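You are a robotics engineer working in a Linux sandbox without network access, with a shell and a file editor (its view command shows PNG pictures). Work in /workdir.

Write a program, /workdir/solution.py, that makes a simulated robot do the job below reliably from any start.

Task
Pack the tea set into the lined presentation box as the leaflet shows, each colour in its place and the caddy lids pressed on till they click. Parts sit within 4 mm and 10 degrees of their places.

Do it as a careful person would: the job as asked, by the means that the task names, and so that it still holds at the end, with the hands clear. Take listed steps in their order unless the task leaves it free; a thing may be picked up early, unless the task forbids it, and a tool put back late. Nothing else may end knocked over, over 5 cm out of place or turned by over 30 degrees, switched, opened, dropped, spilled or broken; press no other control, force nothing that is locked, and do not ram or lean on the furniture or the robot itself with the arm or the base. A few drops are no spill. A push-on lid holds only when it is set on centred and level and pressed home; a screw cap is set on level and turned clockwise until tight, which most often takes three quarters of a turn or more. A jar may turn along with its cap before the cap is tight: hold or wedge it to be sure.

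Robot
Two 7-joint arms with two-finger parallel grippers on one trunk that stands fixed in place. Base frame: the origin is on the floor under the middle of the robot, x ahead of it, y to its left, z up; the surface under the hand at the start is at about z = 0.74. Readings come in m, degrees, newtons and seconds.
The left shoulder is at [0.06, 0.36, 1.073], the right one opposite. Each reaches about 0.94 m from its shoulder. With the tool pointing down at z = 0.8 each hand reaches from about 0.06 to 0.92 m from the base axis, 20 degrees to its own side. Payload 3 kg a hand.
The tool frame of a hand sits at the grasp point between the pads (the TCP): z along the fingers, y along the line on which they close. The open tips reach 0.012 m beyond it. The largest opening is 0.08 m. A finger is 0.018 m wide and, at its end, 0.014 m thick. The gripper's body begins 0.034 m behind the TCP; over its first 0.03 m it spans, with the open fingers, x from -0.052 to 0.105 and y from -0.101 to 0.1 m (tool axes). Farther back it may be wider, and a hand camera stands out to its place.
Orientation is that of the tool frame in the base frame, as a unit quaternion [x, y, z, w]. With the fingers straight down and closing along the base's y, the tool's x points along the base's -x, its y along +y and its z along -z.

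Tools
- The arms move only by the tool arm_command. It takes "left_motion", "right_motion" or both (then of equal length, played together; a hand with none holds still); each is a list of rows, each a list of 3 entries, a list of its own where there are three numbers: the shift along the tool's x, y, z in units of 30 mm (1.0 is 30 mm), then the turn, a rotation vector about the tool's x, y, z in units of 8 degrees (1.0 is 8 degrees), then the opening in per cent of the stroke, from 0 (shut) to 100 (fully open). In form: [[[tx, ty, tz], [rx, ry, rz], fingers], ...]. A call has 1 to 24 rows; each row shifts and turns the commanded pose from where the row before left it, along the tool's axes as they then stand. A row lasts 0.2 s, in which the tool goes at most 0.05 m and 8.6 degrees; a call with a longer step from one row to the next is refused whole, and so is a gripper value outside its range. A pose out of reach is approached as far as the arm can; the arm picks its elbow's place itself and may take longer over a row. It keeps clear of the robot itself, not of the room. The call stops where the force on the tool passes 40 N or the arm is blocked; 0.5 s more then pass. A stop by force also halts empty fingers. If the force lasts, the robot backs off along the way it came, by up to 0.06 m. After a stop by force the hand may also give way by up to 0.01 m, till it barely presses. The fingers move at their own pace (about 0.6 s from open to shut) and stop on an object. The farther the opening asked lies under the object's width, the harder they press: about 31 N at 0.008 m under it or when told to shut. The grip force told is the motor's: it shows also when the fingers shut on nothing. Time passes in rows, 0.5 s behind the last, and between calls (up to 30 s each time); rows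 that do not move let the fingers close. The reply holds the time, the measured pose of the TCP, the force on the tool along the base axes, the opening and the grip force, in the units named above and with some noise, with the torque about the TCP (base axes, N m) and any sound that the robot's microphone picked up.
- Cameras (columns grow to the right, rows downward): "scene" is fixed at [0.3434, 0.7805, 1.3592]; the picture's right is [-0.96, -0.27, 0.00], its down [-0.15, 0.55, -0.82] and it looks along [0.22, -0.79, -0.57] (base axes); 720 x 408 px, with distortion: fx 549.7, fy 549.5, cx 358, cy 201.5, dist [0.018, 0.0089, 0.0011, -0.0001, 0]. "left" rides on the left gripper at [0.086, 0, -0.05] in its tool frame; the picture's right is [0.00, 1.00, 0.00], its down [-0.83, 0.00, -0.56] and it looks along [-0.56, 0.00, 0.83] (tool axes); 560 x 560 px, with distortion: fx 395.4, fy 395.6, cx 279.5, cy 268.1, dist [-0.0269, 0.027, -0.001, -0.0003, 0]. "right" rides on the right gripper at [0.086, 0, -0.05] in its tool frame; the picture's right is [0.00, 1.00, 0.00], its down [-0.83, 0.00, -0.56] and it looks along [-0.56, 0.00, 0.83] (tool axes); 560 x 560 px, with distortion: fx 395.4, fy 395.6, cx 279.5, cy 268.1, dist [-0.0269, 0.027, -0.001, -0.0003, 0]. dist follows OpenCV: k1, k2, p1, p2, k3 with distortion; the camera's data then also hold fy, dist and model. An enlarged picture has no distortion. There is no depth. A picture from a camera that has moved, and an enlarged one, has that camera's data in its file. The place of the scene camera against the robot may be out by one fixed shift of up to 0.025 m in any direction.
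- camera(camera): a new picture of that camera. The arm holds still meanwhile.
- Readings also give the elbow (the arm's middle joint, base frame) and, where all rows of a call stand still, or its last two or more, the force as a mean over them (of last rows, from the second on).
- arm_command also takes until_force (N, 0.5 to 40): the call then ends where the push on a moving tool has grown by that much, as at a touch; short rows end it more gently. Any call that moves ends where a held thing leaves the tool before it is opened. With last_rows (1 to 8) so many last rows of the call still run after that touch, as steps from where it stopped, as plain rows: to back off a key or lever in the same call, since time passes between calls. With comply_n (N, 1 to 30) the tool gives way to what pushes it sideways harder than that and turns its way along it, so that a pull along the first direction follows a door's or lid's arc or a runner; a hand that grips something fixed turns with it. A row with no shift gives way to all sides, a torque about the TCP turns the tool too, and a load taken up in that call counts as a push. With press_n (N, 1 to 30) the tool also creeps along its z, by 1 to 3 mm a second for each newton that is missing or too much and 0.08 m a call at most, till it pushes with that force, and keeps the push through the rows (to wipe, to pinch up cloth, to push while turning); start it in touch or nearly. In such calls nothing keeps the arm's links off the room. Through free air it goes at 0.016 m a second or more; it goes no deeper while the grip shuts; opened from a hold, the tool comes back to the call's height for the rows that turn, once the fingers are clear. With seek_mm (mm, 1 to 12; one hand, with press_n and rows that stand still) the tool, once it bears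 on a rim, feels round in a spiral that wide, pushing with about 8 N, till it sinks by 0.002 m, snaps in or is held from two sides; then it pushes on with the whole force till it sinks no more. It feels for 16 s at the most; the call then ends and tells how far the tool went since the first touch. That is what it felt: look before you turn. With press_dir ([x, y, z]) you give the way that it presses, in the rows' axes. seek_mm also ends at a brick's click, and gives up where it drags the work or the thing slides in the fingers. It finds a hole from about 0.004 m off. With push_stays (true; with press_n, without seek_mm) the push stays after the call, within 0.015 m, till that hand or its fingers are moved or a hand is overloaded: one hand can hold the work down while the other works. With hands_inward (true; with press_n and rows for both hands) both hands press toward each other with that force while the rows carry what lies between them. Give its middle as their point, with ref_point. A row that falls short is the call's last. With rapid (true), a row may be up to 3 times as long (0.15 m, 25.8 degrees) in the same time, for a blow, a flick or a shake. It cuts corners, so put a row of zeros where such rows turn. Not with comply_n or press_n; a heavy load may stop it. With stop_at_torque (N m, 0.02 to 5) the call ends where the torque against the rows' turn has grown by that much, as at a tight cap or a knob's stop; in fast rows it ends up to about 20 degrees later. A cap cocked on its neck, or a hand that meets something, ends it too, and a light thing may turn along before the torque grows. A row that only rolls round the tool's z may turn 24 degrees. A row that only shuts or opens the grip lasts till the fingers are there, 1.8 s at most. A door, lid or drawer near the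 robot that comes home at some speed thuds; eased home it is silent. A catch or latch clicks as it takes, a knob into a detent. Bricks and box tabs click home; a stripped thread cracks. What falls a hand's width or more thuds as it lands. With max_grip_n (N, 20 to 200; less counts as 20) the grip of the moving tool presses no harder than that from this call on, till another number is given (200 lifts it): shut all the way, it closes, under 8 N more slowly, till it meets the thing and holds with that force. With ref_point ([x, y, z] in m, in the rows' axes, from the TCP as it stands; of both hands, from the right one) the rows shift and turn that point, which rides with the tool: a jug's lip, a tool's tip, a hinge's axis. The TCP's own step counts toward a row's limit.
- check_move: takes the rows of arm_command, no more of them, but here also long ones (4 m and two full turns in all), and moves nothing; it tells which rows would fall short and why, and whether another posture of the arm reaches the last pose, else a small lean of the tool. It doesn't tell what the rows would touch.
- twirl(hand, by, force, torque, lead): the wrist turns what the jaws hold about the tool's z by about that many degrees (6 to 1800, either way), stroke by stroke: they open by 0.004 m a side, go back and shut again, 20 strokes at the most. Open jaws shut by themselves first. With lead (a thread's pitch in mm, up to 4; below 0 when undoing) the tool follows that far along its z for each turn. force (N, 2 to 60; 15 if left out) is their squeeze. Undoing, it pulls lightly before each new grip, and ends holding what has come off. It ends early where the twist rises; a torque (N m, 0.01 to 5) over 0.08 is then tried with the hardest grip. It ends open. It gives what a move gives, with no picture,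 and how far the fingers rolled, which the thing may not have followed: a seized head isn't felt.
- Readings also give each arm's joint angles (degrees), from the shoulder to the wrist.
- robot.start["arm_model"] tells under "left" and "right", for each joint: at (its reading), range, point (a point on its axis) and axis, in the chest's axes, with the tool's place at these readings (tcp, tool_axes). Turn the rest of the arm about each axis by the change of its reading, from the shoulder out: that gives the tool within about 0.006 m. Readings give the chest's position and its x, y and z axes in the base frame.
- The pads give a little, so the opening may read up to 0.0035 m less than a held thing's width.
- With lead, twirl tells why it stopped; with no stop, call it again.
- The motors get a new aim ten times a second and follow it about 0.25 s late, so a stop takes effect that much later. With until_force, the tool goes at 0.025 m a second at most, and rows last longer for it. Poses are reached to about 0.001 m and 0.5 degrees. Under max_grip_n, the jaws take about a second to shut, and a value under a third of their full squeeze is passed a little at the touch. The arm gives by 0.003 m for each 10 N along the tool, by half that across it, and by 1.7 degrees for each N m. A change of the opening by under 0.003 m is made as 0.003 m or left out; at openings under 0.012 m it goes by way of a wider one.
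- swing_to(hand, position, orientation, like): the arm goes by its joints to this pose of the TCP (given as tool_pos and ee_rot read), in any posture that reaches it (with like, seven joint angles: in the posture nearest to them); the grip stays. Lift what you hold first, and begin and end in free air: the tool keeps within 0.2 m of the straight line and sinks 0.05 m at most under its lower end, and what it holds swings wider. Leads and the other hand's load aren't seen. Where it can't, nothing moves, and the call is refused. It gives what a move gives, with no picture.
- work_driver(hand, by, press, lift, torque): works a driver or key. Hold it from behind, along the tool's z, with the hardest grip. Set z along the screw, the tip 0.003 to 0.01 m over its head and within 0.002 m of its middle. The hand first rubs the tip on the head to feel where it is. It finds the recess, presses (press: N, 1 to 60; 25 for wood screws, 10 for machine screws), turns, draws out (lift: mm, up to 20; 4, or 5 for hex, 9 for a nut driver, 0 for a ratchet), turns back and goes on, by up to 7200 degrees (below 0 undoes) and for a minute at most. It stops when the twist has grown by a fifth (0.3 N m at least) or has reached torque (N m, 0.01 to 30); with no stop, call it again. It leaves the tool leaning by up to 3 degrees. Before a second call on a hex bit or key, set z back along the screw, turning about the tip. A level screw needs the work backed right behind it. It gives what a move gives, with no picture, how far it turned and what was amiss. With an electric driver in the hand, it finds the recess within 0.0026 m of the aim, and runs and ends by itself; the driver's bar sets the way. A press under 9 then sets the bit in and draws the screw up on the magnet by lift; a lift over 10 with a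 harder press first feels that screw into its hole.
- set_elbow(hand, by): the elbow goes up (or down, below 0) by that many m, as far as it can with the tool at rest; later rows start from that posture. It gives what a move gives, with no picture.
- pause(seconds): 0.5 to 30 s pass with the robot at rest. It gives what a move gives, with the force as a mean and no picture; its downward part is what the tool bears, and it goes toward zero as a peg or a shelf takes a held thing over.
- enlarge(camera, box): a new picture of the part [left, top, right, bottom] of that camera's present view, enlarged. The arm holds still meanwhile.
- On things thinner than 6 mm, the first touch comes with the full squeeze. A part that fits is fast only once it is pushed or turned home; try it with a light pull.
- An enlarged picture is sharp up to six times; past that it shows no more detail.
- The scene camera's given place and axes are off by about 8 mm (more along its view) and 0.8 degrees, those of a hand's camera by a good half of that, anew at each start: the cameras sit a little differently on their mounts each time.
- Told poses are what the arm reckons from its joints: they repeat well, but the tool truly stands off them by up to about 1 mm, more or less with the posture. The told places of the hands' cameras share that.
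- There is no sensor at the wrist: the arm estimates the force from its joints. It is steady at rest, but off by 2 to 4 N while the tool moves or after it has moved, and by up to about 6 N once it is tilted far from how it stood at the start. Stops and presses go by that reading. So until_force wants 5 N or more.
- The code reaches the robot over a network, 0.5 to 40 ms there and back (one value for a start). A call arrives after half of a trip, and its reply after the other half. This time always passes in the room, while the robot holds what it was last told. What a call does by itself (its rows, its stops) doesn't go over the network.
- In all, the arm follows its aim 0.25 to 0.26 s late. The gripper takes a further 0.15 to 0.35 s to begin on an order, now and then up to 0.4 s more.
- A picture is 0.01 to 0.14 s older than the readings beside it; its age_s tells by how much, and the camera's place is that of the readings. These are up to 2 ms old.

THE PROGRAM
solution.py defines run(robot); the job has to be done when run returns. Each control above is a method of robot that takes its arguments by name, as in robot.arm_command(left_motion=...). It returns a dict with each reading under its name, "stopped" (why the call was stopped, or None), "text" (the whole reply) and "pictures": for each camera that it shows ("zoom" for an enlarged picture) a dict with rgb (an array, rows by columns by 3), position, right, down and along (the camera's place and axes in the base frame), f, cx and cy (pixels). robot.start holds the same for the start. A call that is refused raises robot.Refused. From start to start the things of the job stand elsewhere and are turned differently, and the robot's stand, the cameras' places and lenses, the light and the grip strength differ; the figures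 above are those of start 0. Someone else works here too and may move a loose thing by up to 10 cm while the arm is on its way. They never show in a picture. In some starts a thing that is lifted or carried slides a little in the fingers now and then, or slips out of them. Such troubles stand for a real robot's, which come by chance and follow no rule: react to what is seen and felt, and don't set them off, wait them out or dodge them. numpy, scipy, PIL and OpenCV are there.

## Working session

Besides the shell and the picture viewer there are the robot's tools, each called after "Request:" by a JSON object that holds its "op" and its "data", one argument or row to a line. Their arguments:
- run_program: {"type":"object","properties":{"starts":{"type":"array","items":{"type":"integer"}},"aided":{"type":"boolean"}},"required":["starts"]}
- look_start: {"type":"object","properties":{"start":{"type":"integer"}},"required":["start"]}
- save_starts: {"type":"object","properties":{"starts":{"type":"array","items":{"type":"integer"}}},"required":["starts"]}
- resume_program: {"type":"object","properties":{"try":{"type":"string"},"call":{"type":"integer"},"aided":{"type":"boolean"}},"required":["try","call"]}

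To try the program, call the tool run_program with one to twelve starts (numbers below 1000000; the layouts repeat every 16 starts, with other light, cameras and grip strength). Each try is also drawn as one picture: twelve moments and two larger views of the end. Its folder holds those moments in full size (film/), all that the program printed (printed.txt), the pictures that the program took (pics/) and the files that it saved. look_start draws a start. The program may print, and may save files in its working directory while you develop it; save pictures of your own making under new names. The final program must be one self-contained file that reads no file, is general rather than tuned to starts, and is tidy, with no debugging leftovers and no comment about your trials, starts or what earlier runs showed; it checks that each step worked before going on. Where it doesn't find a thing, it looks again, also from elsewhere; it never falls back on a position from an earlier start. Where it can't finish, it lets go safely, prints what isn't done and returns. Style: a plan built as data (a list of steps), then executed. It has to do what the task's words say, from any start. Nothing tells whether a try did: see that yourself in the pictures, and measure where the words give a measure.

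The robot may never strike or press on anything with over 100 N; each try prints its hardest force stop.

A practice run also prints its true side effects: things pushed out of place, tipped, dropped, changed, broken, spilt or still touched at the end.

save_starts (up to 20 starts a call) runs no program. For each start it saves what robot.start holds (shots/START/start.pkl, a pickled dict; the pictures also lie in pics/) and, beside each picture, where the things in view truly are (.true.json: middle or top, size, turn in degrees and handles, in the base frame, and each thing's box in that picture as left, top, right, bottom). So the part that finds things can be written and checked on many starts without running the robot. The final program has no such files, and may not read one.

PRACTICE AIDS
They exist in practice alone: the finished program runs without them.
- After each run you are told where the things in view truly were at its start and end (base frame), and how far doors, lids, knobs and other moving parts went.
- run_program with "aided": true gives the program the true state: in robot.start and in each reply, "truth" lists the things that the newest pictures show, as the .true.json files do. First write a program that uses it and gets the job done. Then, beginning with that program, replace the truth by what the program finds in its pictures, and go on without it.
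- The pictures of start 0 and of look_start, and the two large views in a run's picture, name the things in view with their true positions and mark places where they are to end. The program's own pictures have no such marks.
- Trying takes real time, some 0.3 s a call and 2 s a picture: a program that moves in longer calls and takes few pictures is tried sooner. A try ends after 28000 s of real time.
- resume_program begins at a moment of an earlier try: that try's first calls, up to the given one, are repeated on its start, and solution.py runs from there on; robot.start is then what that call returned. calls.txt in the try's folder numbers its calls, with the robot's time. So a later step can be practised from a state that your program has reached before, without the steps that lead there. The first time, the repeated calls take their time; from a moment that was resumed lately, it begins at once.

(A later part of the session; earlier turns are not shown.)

```bash
cd /workdir; wc -l src/*; cat src/00_head.py src/10_shapes.py src/15_set.py
```

```text
   149 src/00_head.py
   200 src/10_shapes.py
   180 src/15_set.py
   290 src/20_vision.py
   364 src/30_scene.py
   122 src/35_strays.py
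   147 src/40_reach.py
   223 src/50_planner.py
   125 src/60_hand.py
   357 src/70_job.py
  2157 total
"""Packs the tea set into its lined presentation box, step by step as the leaflet shows."""

import contextlib
import copy
import itertools
from collections import namedtuple

import cv2
import numpy as np
from scipy.ndimage import gaussian_filter1d
from scipy.optimize import linear_sum_assignment
from scipy.spatial import cKDTree
from scipy.spatial.transform import Rotation

MM = 0.001
UP = np.array([0.0, 0.0, 1.0])
DOWN = np.diag([-1.0, 1.0, -1.0])       # the tool with its fingers down, closing along the base's y

# The gripper's body, its camera and the wrist, as boxes (lowest corner, highest corner) in the tool's frame
HAND_BOXES = np.array([
    [[-20, -101, -107], [20, 101, -34]], [[-32, -55, -107], [32, 55, -70]], [[-52, -17, -77], [-20, 17, -40]],
    [[73, -14, -80], [110, 14, -42]], [[20, -6, -100], [80, 6, -70]], [[-70, -70, -280], [70, 70, -107]]]) * MM


# ---------------------------------------------------------------------------
# Geometry: poses are 4 x 4 matrices, angles are in degrees
# ---------------------------------------------------------------------------

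def unit(vectors):
    return vectors / np.maximum(np.linalg.norm(vectors, axis=-1, keepdims=True), 1e-12)


def dot(a, b):
    return (a * b).sum(-1)


def wrap(angle):
    return (angle + 180) % 360 - 180


def frame(rotation, position):
    rotation, position = np.asarray(rotation, float), np.asarray(position, float)
    pose = np.zeros(np.broadcast_shapes(rotation.shape[:-2], position.shape[:-1]) + (4, 4))
    pose[..., :3, :3], pose[..., :3, 3], pose[..., 3, 3] = rotation, position, 1
    return pose


def turn_matrix(vectors):
    """Rotation matrices of rotation vectors that are given in degrees."""
    vectors = np.asarray(vectors, float)
    return Rotation.from_rotvec(np.radians(vectors.reshape(-1, 3))).as_matrix().reshape(vectors.shape + (3,))


def level(x, y, z, yaw=0.0):
    return frame(turn_matrix(np.multiply.outer(yaw, UP)), [x, y, z])


def inverse(pose):
    back = np.swapaxes(pose[..., :3, :3], -1, -2)
    return frame(back, -(back @ pose[..., :3, 3:])[..., 0])


def apply(pose, points):
    return points @ pose[:3, :3].T + pose[:3, 3]


def twisted(pose, twist, pivot):
    """The pose shifted by twist[:3] and turned about the pivot by twist[3:] (radians)."""
    turn = Rotation.from_rotvec(twist[3:]).as_matrix()
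    return frame(turn, pivot + twist[:3] - turn @ pivot) @ pose


def raised(pose, height):
    return frame(np.eye(3), np.multiply.outer(height, UP)) @ pose


def yaw_of(pose):
    return np.degrees(np.arctan2(pose[..., 1, 0], pose[..., 0, 0]))


def lean_of(pose):
    return np.degrees(np.arccos(np.clip(pose[..., 2, 2], -1, 1)))


def alike(poses, pose, distance, angle):
    change = inverse(pose) @ poses
    cosine = (np.trace(change[..., :3, :3], axis1=-2, axis2=-1) - 1) / 2
    return (np.linalg.norm(change[..., :3, 3], axis=-1) < distance) & (cosine > np.cos(np.radians(angle)))


def attitude(angles):
    """The tool's rotation for (yaw, pitch, roll); a positive pitch swings the fingers away from the camera."""
    yaw, pitch, roll = np.moveaxis(np.asarray(angles, float), -1, 0)
    return turn_matrix(np.multiply.outer(yaw, UP)) @ turn_matrix(np.stack([roll, -pitch, 0 * yaw], -1)) @ DOWN


def angles_of(rotation):
    """The inverse of attitude(), with the yaw between -180 and 180."""
    turn = rotation @ DOWN
    yaw = np.degrees(np.arctan2(turn[..., 1, 0] - turn[..., 0, 1], turn[..., 0, 0] + turn[..., 1, 1]))
    swing = turn_matrix(np.multiply.outer(-yaw, UP)) @ turn
    swing = np.degrees(Rotation.from_matrix(swing.reshape(-1, 3, 3)).as_rotvec()).reshape(yaw.shape + (3,))
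    return np.stack([yaw, -swing[..., 1], swing[..., 0]], -1)


def bounds(points):
    return np.array([points.min(0), points.max(0)])


def corners(box, margin=0.0):
    """The eight corners of a box that is given as (lowest corner, highest corner)."""
    return np.array(list(itertools.product(*zip(box[0] - margin, box[1] + margin))))


def finger_boxes(width):
    """Both fingers at this opening, as boxes in the tool's frame."""
    one = np.array([[[-9, 0, -8], [9, 14.5, 12]], [[-10, 1, -15], [10, 20, -8]], [[-11, 6, -34], [11, 27, -15]]]) * MM
    one[:, :, 1] += width / 2
    other = one.copy()
    other[:, :, 1] = -one[:, ::-1, 1]
    return np.vstack([one, other])


def gaps(points, tools, boxes, limit):
    """For each tool pose, the least gap between the points and boxes that ride with it, up to a limit."""
    def within(columns, low, high):
        return columns[:, ((columns > low[:, None]) & (columns < high[:, None])).all(0)]

    least = np.full(len(tools), limit)
    if not len(tools):
        return least
    back, boxes = tools[:, :3, :3].transpose(0, 2, 1), np.asarray(boxes)
    halves, middles = (boxes[:, 1] - boxes[:, 0]) / 2, boxes.mean(1) @ back + tools[:, None, :3, 3]
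    extents = (halves + limit) @ np.abs(back)
    lows, highs = (middles - extents).min(0), (middles + extents).max(0)
    nearby = within(np.ascontiguousarray(points.T), lows.min(0), highs.max(0))
    for k, half in enumerate(halves):
        near = within(nearby, lows[k], highs[k])
        for first in range(0, near.shape[1], 1000):
            local = back @ near[:, first:first + 1000] - back @ middles[:, k, :, None]
            least = np.minimum(least, (np.abs(local) - half[:, None]).max(1).min(1))
    return least


def crowding(gap):
    """The price of working with so small a gap."""
    return np.interp(gap / MM, [1.5, 2.5, 4, 7], [5, 2.2, 0.7, 0], left=np.inf)


# ---------------------------------------------------------------------------
# Shapes: outline(eye) gives the edges that a camera sees, plan those that are searched for from above,
# and skin the points that the hand has to keep off. A shape's origin is the middle of its foot.
# ---------------------------------------------------------------------------

def ring(radius, height, count, centre=(0, 0)):
    """Points and tangents round a level circle."""
    angle = np.arange(count) * 2 * np.pi / count
    cos, sin = np.cos(angle), np.sin(angle)
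    return np.c_[centre[0] + radius * cos, centre[1] + radius * sin, np.full(count, height)], np.c_[-sin, cos, 0 * cos]


def loop(points):
    """Points and tangents round a closed curve."""
    return points, unit(np.roll(points, -1, 0) - np.roll(points, 1, 0))


def line(start, end, spacing):
    """Points and tangents along a straight edge, short of its ends."""
    start, end = np.array(start, float), np.array(end, float)
    count = max(3, round(np.linalg.norm(end - start) / spacing))
    return start + np.outer((np.arange(count) + 1) / (count + 1), end - start), np.tile(unit(end - start), (count, 1))


def oblong(x, y, length, width, height, spacing):
    ends = [(x + i * length / 2, y + j * width / 2, height) for i, j in ((-1, -1), (1, -1), (1, 1), (-1, 1))]
    return joined(line(ends[k - 1], ends[k], spacing) for k in range(4))


def joined(curves):
    return tuple(np.vstack(column) for column in zip(*curves))


def sifted(curve, keep):
    return curve[0][keep], curve[1][keep]


def resampled(path, spacing):
    """A polyline's own points, and more between them so that no gap is wider than the spacing."""
    pieces = [np.linspace(a, b, int(np.linalg.norm(b - a) / spacing) + 1, endpoint=False)
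              for a, b in zip(path, path[1:])]
    return np.vstack(pieces + [path[-1]])


def block_skin(low, high, spacing=4 * MM):
    """Points on the top and sides of a block."""
    axes = [np.linspace(a, b, int((b - a) / spacing) + 2) for a, b in zip(low, high)]
    grid = np.stack(np.meshgrid(*axes), -1).reshape(-1, 3)
    return grid[(grid[:, :2] == low[:2]).any(1) | (grid == high).any(1)]


class Round:
    """A turned part, in mm: its outer profile as (radius, height), and as `mouth` a height and the radii that show
    there from above. It may have sharp circles (radius, height[, x]), rounded brims of which only the near side
    shows, tubes that stand out from it (x, height, radius), and a beak that juts out from its top along x."""

    def __init__(self, profile, mouth, circles=(), brims=(), tubes=(), beak=0.0):
        self.profile = resampled(np.array(profile) * MM, 3 * MM)
        self.height, self.beak = self.profile[:, 1].max(), beak * MM
        self.hull = np.vstack([self.flared(ring(r, z, 72)[0]) for r, z in np.array(profile) * MM])
        self.circles = [ring(r * MM, z * MM, int(14 + 1.4 * r), (sum(x) * MM, 0)) for r, z, *x in circles]
        self.openings = np.array([circle for circle in circles if len(circle) == 2]).reshape(-1, 2) * MM
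        self.brims = [loop(self.flared(ring(r * MM, z * MM, 60)[0])) for r, z in brims]
        self.tubes = [np.insert(resampled(np.array(tube) * MM, 2.5 * MM), 1, 0, axis=1) for tube in tubes]
        self.plan = joined(ring(r * MM, mouth[0] * MM, 60) for r in mouth[1:])
        self.sole = ring(self.profile[0, 0], 0, int(14 + 1.4 * profile[0][0]))
        widest = np.maximum.accumulate(self.profile[::-1, 0])[::-1]
        skin = [self.flared(ring(r, z, int(r / (0.6 * MM)) + 1)[0]) for r, z in zip(widest, self.profile[:, 1])]
        skin += [tube[:, :3] + tube[:, 3:] * way for tube in self.tubes for way in np.vstack([np.eye(3), -np.eye(3)])]
        self.skin = np.vstack(skin + [ring(0.4 * widest[-1], self.height, 6)[0]])
        self.span = np.hypot(self.skin[:, 0], self.skin[:, 1]).max()

    def flared(self, points):
        bulge = np.exp(-(np.arctan2(points[:, 1], points[:, 0]) / 0.23) ** 2) * (points[:, 2] > self.height - 3 * MM)
        return points + self.beak * bulge[:, None] * unit(points * [1, 1, 0])

    def inside(self, points):
        """How far points lie within the outer profile."""
        radius = np.interp(points[..., 2], *self.profile.T[::-1], left=0, right=0)
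        return radius - np.hypot(points[..., 0], points[..., 1])

    def outline(self, eye):
        curves = [self.silhouette(eye)] + [self.tube_sides(tube, eye) for tube in self.tubes]
        if eye[2] > self.height:
            curves += [sifted(circle, self.shows_through(circle[0], eye)) for circle in self.circles]
            curves += [sifted(brim, dot(unit(brim[0] * [1, 1, 0]), unit(eye - brim[0])) > 0.05) for brim in self.brims]
        curve = joined(curves + [self.sole] * int(eye[2] < 0))
        for tube in self.tubes:
            rays, balls = unit(eye - curve[0])[:, None], tube[:, :3] - curve[0][:, None]
            covers = (np.linalg.norm(np.cross(balls, rays), axis=2) < 0.85 * tube[:, 3]) & (dot(balls, rays) > 3 * MM)
            curve = sifted(curve, ~covers.any(1))
        return curve

    def shows_through(self, points, eye):
        """Whether each point is seen through all the openings above it."""
        share = (self.openings[:, 1] - points[:, 2:]) / (eye[2] - points[:, 2:])
        passing = np.linalg.norm(points[:, None, :2] + share[..., None] * (eye - points)[:, None, :2], axis=2)
        return ((passing < self.openings[:, 0] - 0.5 * MM) | (share < 1e-6)).all(1)

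    def silhouette(self, eye):
        ahead = unit(self.height / 2 * UP - eye)
        right = unit(np.cross(ahead, [0.1, 0.9, 0.4]))
        rays = self.hull - eye
        flat = rays @ np.c_[right, np.cross(ahead, right)] / (rays @ ahead)[:, None]
        rim = cv2.convexHull(flat.astype(np.float32), returnPoints=False)[:, 0]
        rim = np.r_[rim, rim[0]]
        arc = np.r_[0, np.linalg.norm(np.diff(flat[rim], axis=0), axis=1).cumsum()]
        marks = (np.arange(72) + 0.5) * arc[-1] / 72
        after = np.searchsorted(arc, marks)
        start, end = self.hull[rim[after - 1]], self.hull[rim[after]]
        points = start + (end - start) * ((marks - arc[after - 1]) / (arc[after] - arc[after - 1]))[:, None]
        real = (np.abs(self.inside(points)) < 0.25 * MM) | (np.linalg.norm(end - start, axis=1) < 4 * MM)
        return sifted((points, unit(end - start)), real)

    def tube_sides(self, tube, eye):
        along = unit(np.gradient(tube[:, :3], axis=0))
        side = tube[:, 3:] * unit(np.cross(along, eye - tube[:, :3]))
        points, along = np.vstack([tube[:, :3] + side, tube[:, :3] - side]), np.vstack([along, along])
        sight = points[:, None] + unit(eye - points)[:, None] * np.arange(0, 80, 4)[:, None] * MM
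        return sifted((points, along), (self.inside(sight) < 0).all(1))


class Angular:
    """A block (length, width, height) with rounded edges. It may have a channel (length, width) in its top that is
    open toward x, or a disc of some radius inlaid in each of its faces across x. All in mm."""

    def __init__(self, size, rounding=0.0, channel=(0, 0), disc=0):
        half, self.rounding = np.array(size) * [0.5, 0.5, 1] * MM, rounding * MM
        low, high = half * [-1, -1, 0], half
        self.height, self.span, self.skin = high[2], np.hypot(*high[:2]), block_skin(low, high)
        self.hull, self.edges, self.inlays = corners((low, high)), [], []
        core, (length, width) = corners((low, high), -self.rounding), np.array(channel) * MM
        for a, b in itertools.combinations(core, 2):
            if (a != b).sum() == 1 and not (length and (np.minimum(a, b) == core[-1])[::2].all()):
                faces = np.diag(np.where(a == core[-1], 1.0, -1.0))[a == b]
                self.edges.append((faces, *line(a, b, min(3 * MM, np.linalg.norm(b - a) / 12))))
        if length:
            ends = [(high[0] - x * length, y * width / 2, high[2]) for x, y in ((0, 1), (1, 1), (1, -1), (0, -1))]
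            self.inlays += [(UP, *line(a, b, min(3 * MM, np.abs(np.subtract(a, b)).max() / 6)))
                            for a, b in zip(ends, ends[1:])]
        self.plan = joined([oblong(0, 0, *np.array(size) * MM, 3 * MM)] + [inlay[1:] for inlay in self.inlays])
        for side in (-1, 1) if disc else ():
            points = ring(disc * MM, side * high[0], 40)[0][:, ::-1] + high[2] / 2 * UP
            self.inlays.append((np.array([side, 0, 0]), *loop(points)))

    def outline(self, eye):
        curves = [(points, along) for face, points, along in self.inlays if face @ unit(eye - points[0]) > 0.15]
        for faces, points, along in self.edges:
            ray, out = unit(eye - points[0]), faces.sum(0)
            if (faces @ ray).max() > 0.03:
                side = unit(np.cross(along[0], ray))
                side = unit(out) if (faces @ ray).min() > 0.03 else side * np.sign(side @ out)
                curves.append((points + self.rounding * side, along))
        return joined(curves)


class Case:
    """The presentation box. Its x runs along the long side and its y toward the back."""
    LINING, FLOOR = 24 * MM, 10 * MM
    HOLES = [(-131, 64, 23.9), (-28, 64, 30.4), (62, 64, 26.9), (131, 64, 23.9)] + [
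        (x, y, 23.1) for y in (-12, -74) for x in (-128, -64, 0)]
    SLOTS = [(x, -8, 8.45, 55.9) for x in (62, 87, 112, 137)] + [(98, -78, 118, 18.9)]

    def __init__(self):
        self.half, self.height, self.span = np.array([168, 111]) * MM, 38 * MM, 202 * MM
        self.plan = joined([ring(r * MM, self.LINING, 36, (x * MM, y * MM)) for x, y, r in self.HOLES]
                           + [oblong(*np.array(slot) * MM, self.LINING, 5 * MM) for slot in self.SLOTS])
        walls = block_skin(np.r_[-self.half, 0], np.r_[self.half, self.height])
        walls = walls[(np.abs(walls[:, :2]) == self.half).any(1)]
        inner = walls[walls[:, 2] > self.LINING] * np.r_[1 - 3 * MM / self.half, 1]
        lining = block_skin(np.r_[-self.half, self.LINING], np.r_[self.half, self.LINING], 6 * MM)
        self.skin = np.vstack([walls, inner, np.unique(lining, axis=0)])
        self.inlay = joined([self.plan, oblong(0, 0, *(2 * self.half - 6 * MM), self.LINING, 6 * MM)])
        self.brim = oblong(0, 0, *(2 * self.half), 37.6 * MM, 8 * MM)

    def outline(self, eye):
        points = self.inlay[0]
        at_wall = points + (eye - points) * (self.height - self.LINING) / (eye[2] - self.LINING)
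        clear = (np.abs(at_wall[:, :2]) < self.half - 4 * MM).all(1)
        beyond = (np.cross(self.brim[1], UP) * unit(eye - self.brim[0])).sum(1) < -0.05
        return joined([sifted(self.inlay, clear), sifted(self.brim, beyond)])


class Board:
    """The leaflet on its stand. Its origin is the middle of its lower edge and it leans back along x."""

    def __init__(self):
        foot, rise = np.array([0, 210, 5]) * MM, 300 * MM * turn_matrix([0, 28, 0])[:, 2]
        ends = [foot * [1, -1, 1], foot, foot + rise, foot * [1, -1, 1] + rise]
        self.height, self.span = ends[2][2], 0.3
        self.edges = joined(line(ends[k - 1], ends[k], 12 * MM) for k in range(4))
        self.plan = line(ends[0], ends[1], 3 * MM)
        face = np.linspace(np.linspace(ends[0], ends[1], 61), np.linspace(ends[3], ends[2], 61), 61).reshape(-1, 3)
        sides = [face[np.abs(face[:, 1]) == 210 * MM] * [1, 1, share] for share in np.linspace(0.03, 0.95, 14)]
        self.skin = np.vstack([face, *sides])

    def outline(self, eye):
        return self.edges


# ---------------------------------------------------------------------------
# The tea set: what each part looks like, where it may be held, and where it belongs
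# ---------------------------------------------------------------------------

# shape:  its geometry;  paint: points that show its colour
# marks:  (points, weights for red, green and blue) that answer most when the part's turn is guessed right
# grasps: the ways to hold it, cheapest first;  turns: the turns at which it looks the same, or None if it is round
Kind = namedtuple("Kind", "shape paint marks grasps turns", defaults=(None, (), (), (0,)))

# tools: tool poses in the part's frame, each with its price;  holds: the part's pose in the tool's frame once gripped
# plays: how much wider than the part the fingers may open;  rough grasps only serve to fetch a part nearer
Grasps = namedtuple("Grasps", "prices tools holds width plays rough")

PITCHES = (0, 7, -7, 14, -14, 21, -21, -27, -33, -38)
WIDEST = 80


def pinches(width, plays, lows, yaws, spots=(0,), rolls=(0,), price=0.0, pitches=PITCHES, short=0, aside=0, skew=0):
    """Grasps across a width at spots along the part's x, with the pads reaching down to each (height, price).

    The tool may stop short of the spot. It may also stand aside or close at a skew; the pads then push the part home.
    """
    x, yaw, roll = np.array(list(itertools.product(spots, yaws, rolls)), float).T
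    plays = np.unique(np.minimum(np.array(plays) + 2 * abs(aside) + abs(skew), WIDEST - width))[::-1]
    price = price + np.abs(x) / 30 + np.abs(roll) / 8 + abs(aside) / 6 + abs(skew) / 10

    def tools(low, pitch, heading, aside):
        rotation = attitude(np.c_[heading, np.full(len(x), pitch), roll])
        height = low + np.abs(rotation[:, 2]) @ [9, -width / 2, 12]
        return frame(rotation, (np.c_[x, 0 * x, height] + level(0, 0, 0, heading)[:, :3, :2] @ [short, aside]) * MM)

    return [Grasps(price + low_price + abs(pitch) / 12, tools(low, pitch, yaw + skew, aside),
                   inverse(tools(low, pitch, yaw, 0)), width * MM, plays * MM, bool(short or any(rolls)))
            for (low, low_price), pitch in itertools.product(lows, pitches)]


def stretches(width, plays, lows, yaws, short=11, asides=(0, 12, -12), skews=(0,), **more):
    """Grasps with the very tips of the fingers and the hand laid far over, for parts at the end of the arm's reach."""
    return [grasps for aside, skew in itertools.product(asides, skews) for grasps in pinches(
        width, plays, [(low, k) for k, low in enumerate(lows)], yaws, price=3, pitches=(-27, -32, -36, -40, -45),
        short=short, aside=aside, skew=skew, **more)]


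def off_axis(angle):
    """The tool's yaws at which the fingers close at least this far from a handle or spout."""
    return ANY_YAW[np.abs(ANY_YAW % 180 - 90) >= angle]


def wall_pinches(radius, height):
    """Grasps of a vessel's wall, with one finger inside it; as they shut, the fingers draw it toward the hand."""
    yaw, side = np.array(list(itertools.product(ANY_YAW, (1, -1)))).T

    def tools(pitch, roll, reach):
        rotation = attitude(np.c_[yaw, np.full(len(yaw), pitch), roll * side])
        inner_pad = rotation[..., 1] * reach * side[:, None] + 7 * rotation[..., 2]
        return frame(rotation, ((height - 4.5) * UP - inner_pad) * MM)

    return [Grasps(np.full(len(yaw), 6 + abs(pitch) / 12 + roll / 8), tools(pitch, roll, opening / 2 + 9),
                   inverse(tools(pitch, 0, radius)), 5 * MM, np.array([opening - 5]) * MM, True)
            for pitch in (0, -14, -21, -24, -27, -33) for roll, opening in ((0, WIDEST), (6, WIDEST), (12, 48))]


def clear_of(shape, grasps):
    """The grasps, priced by how near the hand comes to the part itself."""
    prices = grasps.prices + crowding(gaps(shape.skin, inverse(grasps.holds), HAND_BOXES, 7 * MM))
    if grasps.rough:
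        prices += crowding(gaps(shape.skin, grasps.tools, finger_boxes(grasps.width + grasps.plays[-1]), 4 * MM))
    keep = np.isfinite(prices)
    return grasps._replace(prices=prices[keep], tools=grasps.tools[keep], holds=grasps.holds[keep])


def kind(shape, paint, grasps, marks=(), turns=None, wall=None):
    grasps = [clear_of(shape, option) for option in grasps] + (wall_pinches(wall, shape.height / MM) if wall else [])
    return Kind(shape, np.vstack([curve[0] for curve in paint]) * MM,
                [(np.array(points, float) * MM, np.array(weights, float)) for points, weights in marks],
                sorted((option for option in grasps if len(option.prices)), key=lambda option: option.prices.min()), turns)


ALL_ROUND = np.arange(0, 360, 10)
ANY_YAW = np.arange(0, 360, 4)
VENT_IN_VIEW = np.arange(50, 320, 10)
CELADON = (-1, 0.3, 0.7)

BOX = Kind(Case())
LEAFLET = Kind(Board())
RACK = Kind(Angular((104, 70, 16)))
CUP = kind(Round([(13, 0), (13.3, 2.5), (18.5, 5.5), (21.4, 11), (22.4, 17), (22.8, 23), (23.8, 24.7), (24.2, 25.8),
                  (23.6, 27.2), (22.3, 27.7)], mouth=(26, 24, 20.2), brims=[(20.2, 26), (24.1, 25.7)]),
           [ring(22, 27.3, 16), ring(18, 20, 16)],
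           pinches(48, (18, 10, 5), [(16, 0), (18, 0.4), (20.5, 1.5)], ALL_ROUND)
           + stretches(48, (18, 10), (13,), ANY_YAW), wall=21.5)
CADDY = kind(Round([(22.3, 0), (23, 0.7), (23, 49.6), (22.6, 50)], mouth=(50, 23, 20.3), circles=[(20.3, 50)]),
             [ring(21.6, 50, 24)],
             pinches(46, (18, 10, 5), [(30, 0), (37, 1)], ALL_ROUND) + stretches(46, (18, 10), (29,), ANY_YAW),
             wall=21)
CADDY_LID = kind(Round([(19, 0), (19, 5.9), (23.1, 6), (23.1, 15.6), (22.7, 16.6), (21.7, 17), (0, 17.1)],
                       mouth=(15, 23.1)),
                 [ring(14, 17, 16)],
                 pinches(46.2, (18, 10, 5), [(8.5, 0)], ALL_ROUND) + stretches(46.2, (18, 10), (4,), ANY_YAW, short=9))
LID_PUSHES = pinches(0, (12,), [(17, 0)], ALL_ROUND)
PITCHER = kind(Round([(21, 0), (24.4, 3), (25.7, 8), (26.2, 15), (25.8, 22), (25, 30), (24.3, 38), (24.4, 44),
                      (25.1, 47), (25.1, 47.7)], mouth=(48, 25, 22.1), brims=[(22.1, 47.7), (25.1, 47.4)], beak=3.3),
               [ring(23.5, 48, 24)],
               pinches(50, (18, 10, 6), [(27.5, 0), (33, 0.5), (39, 1.5)], off_axis(28))
               + stretches(50, (22,), (22,), ANY_YAW, asides=(0, 10, -10)),
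               marks=[([(27, y, 47.7) for y in (-1.5, 0, 1.5)], CELADON),
                      ([(23.5, y, 47.7) for y in (-1, 1)], (0, 0, -0.5))], turns=(0,), wall=23)
STRAINER = kind(Round([(12.5, 0), (20, 12.6), (29, 12.7), (29, 20)], mouth=(19, 29, 27, 17.7),
                      circles=[(26.9, 20), (17.9, 14.5), (11.5, 3.3)], brims=[(29, 20)]),
                [ring(21, 14.5, 16), ring(28, 20, 16)],
                pinches(58, (16, 10, 5), [(5, 0), (9, 0.3), (12.5, 1)], ALL_ROUND)
                + stretches(58, (16, 10), (5,), ANY_YAW, asides=(0, 7, -7)))
POT_LID = kind(Round([(13.6, 0), (13.6, 6), (17.3, 6.1), (17.7, 7.2), (16.2, 8.9), (10, 12), (3.2, 13.5), (3, 17),
                      (4.5, 19.5), (5, 21.5), (4.5, 24.5), (2.5, 26.5), (0, 27)], mouth=(7.5, 17.6),
                     circles=[(1.7, 12, 8.7)], brims=[(17.6, 7.5)], tubes=[[(0, 18, 3.5), (0, 22, 5)]]),
               [ring(13, 11, 16)], pinches(10.5, (16, 8), [(15.5, 0), (17.5, 1)], VENT_IN_VIEW)
               + pinches(10.5, (16, 8), [(15.5, 0), (17.5, 1)], np.setdiff1d(ALL_ROUND, VENT_IN_VIEW), price=1.5)
               + stretches(10.5, (16, 8), (15,), ANY_YAW, short=5),
               marks=[(ring(0.7, 12, 5, (8.7, 0))[0], (0, -0.5, -0.5))], turns=(0,))
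HANDLE = [(-27, 39.3, 5.8), (-32, 41.6, 5.4), (-38, 42.3, 5), (-43.4, 39.8, 4.5), (-46.4, 34.4, 4.1), (-46.8, 28.5, 3.8),
          (-45.3, 23.2, 3.9), (-41.9, 19, 4.2), (-37.4, 15.7, 4.4), (-30, 13.5, 4.8)]
SPOUT = [(28.5, 26, 10), (30.3, 38, 7.8), (33.8, 46.5, 4.4)]
TEAPOT = kind(Round([(20, 0), (21, 2.5), (27, 7), (30, 13), (31.5, 19), (31.8, 25), (31, 31), (28.9, 37), (25.7, 42),
                     (21.5, 45.5), (19.3, 47.9), (18.6, 48.7)], mouth=(47, 19.5, 15),
                    circles=[(15.1, 46.7), (18.2, 48.7)], tubes=[HANDLE, SPOUT]),
              [ring(24, 43, 16)],
              pinches(63.2, (16, 10, 5), [(16.5, 0), (19.5, 0.7)], off_axis(28))
              + stretches(63.2, (18,), (14, 20), off_axis(22), asides=(0, 2, -2), rolls=range(-10, 11, 5)),
              marks=[([(x, 0, z) for x, z, _ in HANDLE[2:8]], CELADON)], turns=(0,))
COASTER = kind(Angular((7, 54, 54), rounding=1.8, disc=20), [line((0, -26, 54), (0, 26, 54), 3)],
               pinches(7, (10, 3.6), [(40, 0), (45, 1)], (90, 270))
               + pinches(54, (16, 8), [(38, 0)], (0, 180), price=4), turns=(0, 180))
SCOOP = kind(Angular((114, 16, 19.5), rounding=0.6, channel=(102, 10.3)),
             [line((-55, y, 19.5), (55, y, 19.5), 5) for y in (-6.5, 6.5)],
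             pinches(16, (14, 6), [(11, 0), (14, 1)], (0, 180), range(-48, 49, 16))
             + pinches(16, (22, 12), [(8, 0), (11, 0.3), (14, 1)], (0, 180), range(-51, 52, 17), range(-20, 21, 4), 1.5)
             + stretches(16, (20,), (4, 10.5), (0, 180), 9, (0,), range(-40, 41, 20), spots=range(-36, 37, 12),
                         rolls=range(-12, 13, 6)),
             marks=[([(x, 0, 19.5) for x in (-55, -52, -49, -47)], (1, 0, -0.5))], turns=(0,))
SCOOP_RAKES = pinches(0, (12,), [(15, 0)], (90, 270), range(-28, 43, 7), pitches=(-30, -35, -40, -45))

# Colours as tint() gives them.
GLAZE, BAMBOO = (0.0, -0.31, -0.41), (-0.13, 0.09, 0.19)
PARTS = {
    "pitcher": (PITCHER, GLAZE), "teapot": (TEAPOT, GLAZE), "strainer": (STRAINER, GLAZE), "pot lid": (POT_LID, GLAZE),
    "red caddy": (CADDY, (-0.48, 0.46, 0.07)), "green caddy": (CADDY, (-0.46, -0.35, -0.24)),
    "red lid": (CADDY_LID, (-0.5, 0.69, 0.13)), "green lid": (CADDY_LID, (-0.47, -0.51, -0.32)),
    "white cup": (CUP, (0.21, -0.12, -0.3)), "yellow cup": (CUP, (-0.09, 0.03, 0.36)),
    "pink cup": (CUP, (0.02, 0.16, -0.17)), "green cup": (CUP, (-0.27, -0.35, -0.23)),
    "blue cup": (CUP, (-0.43, -0.28, -0.71)), "black cup": (CUP, (-0.74, -0.08, -0.29)),
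    "scoop": (SCOOP, BAMBOO), **{f"coaster {number}": (COASTER, BAMBOO) for number in (1, 2, 3, 4)},
}

# A part goes onto its base with its foot at seat = (x, y, z in mm, turn). It first can touch the base `entry` mm above
# that, and may be let go `slack` mm above it. Steps of one stage may be taken in any order.
Step = namedtuple("Step", "stage part base seat entry slack click", defaults=(14, 0, False))

PLAN = [
    Step(1, "pitcher", "box", (62, 64, 10, -90)),
    Step(1, "teapot", "box", (-28, 64, 10, 0)),
    Step(2, "strainer", "pitcher", (0, 0, 35, 0), entry=12.7),
    Step(2, "pot lid", "teapot", (0, 0, 40.5, 0), entry=8.5),
    Step(3, "red caddy", "box", (-131, 64, 10, 0)),
    Step(3, "green caddy", "box", (131, 64, 10, 0)),
    Step(4, "red lid", "red caddy", (0, 0, 44, 0), entry=6, click=True),
    Step(4, "green lid", "green caddy", (0, 0, 44, 0), entry=6, click=True),
    Step(5, "green cup", "box", (-128, -74, 10, 0), slack=2),
    Step(5, "white cup", "box", (-128, -12, 10, 0), slack=2),
    Step(5, "yellow cup", "box", (-64, -12, 10, 0), slack=2),
    Step(5, "blue cup", "box", (-64, -74, 10, 0), slack=2),
    Step(5, "pink cup", "box", (0, -12, 10, 0), slack=2),
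    Step(5, "black cup", "box", (0, -74, 10, 0), slack=2),
    Step(6, "scoop", "box", (98, -78, 10, 0), slack=4.5),
    Step(6, "coaster 1", "box", (62, -8, 10, 0)),
    Step(6, "coaster 2", "box", (87, -8, 10, 0)),
    Step(6, "coaster 3", "box", (112, -8, 10, 0)),
    Step(6, "coaster 4", "box", (137, -8, 10, 0)),
]
```

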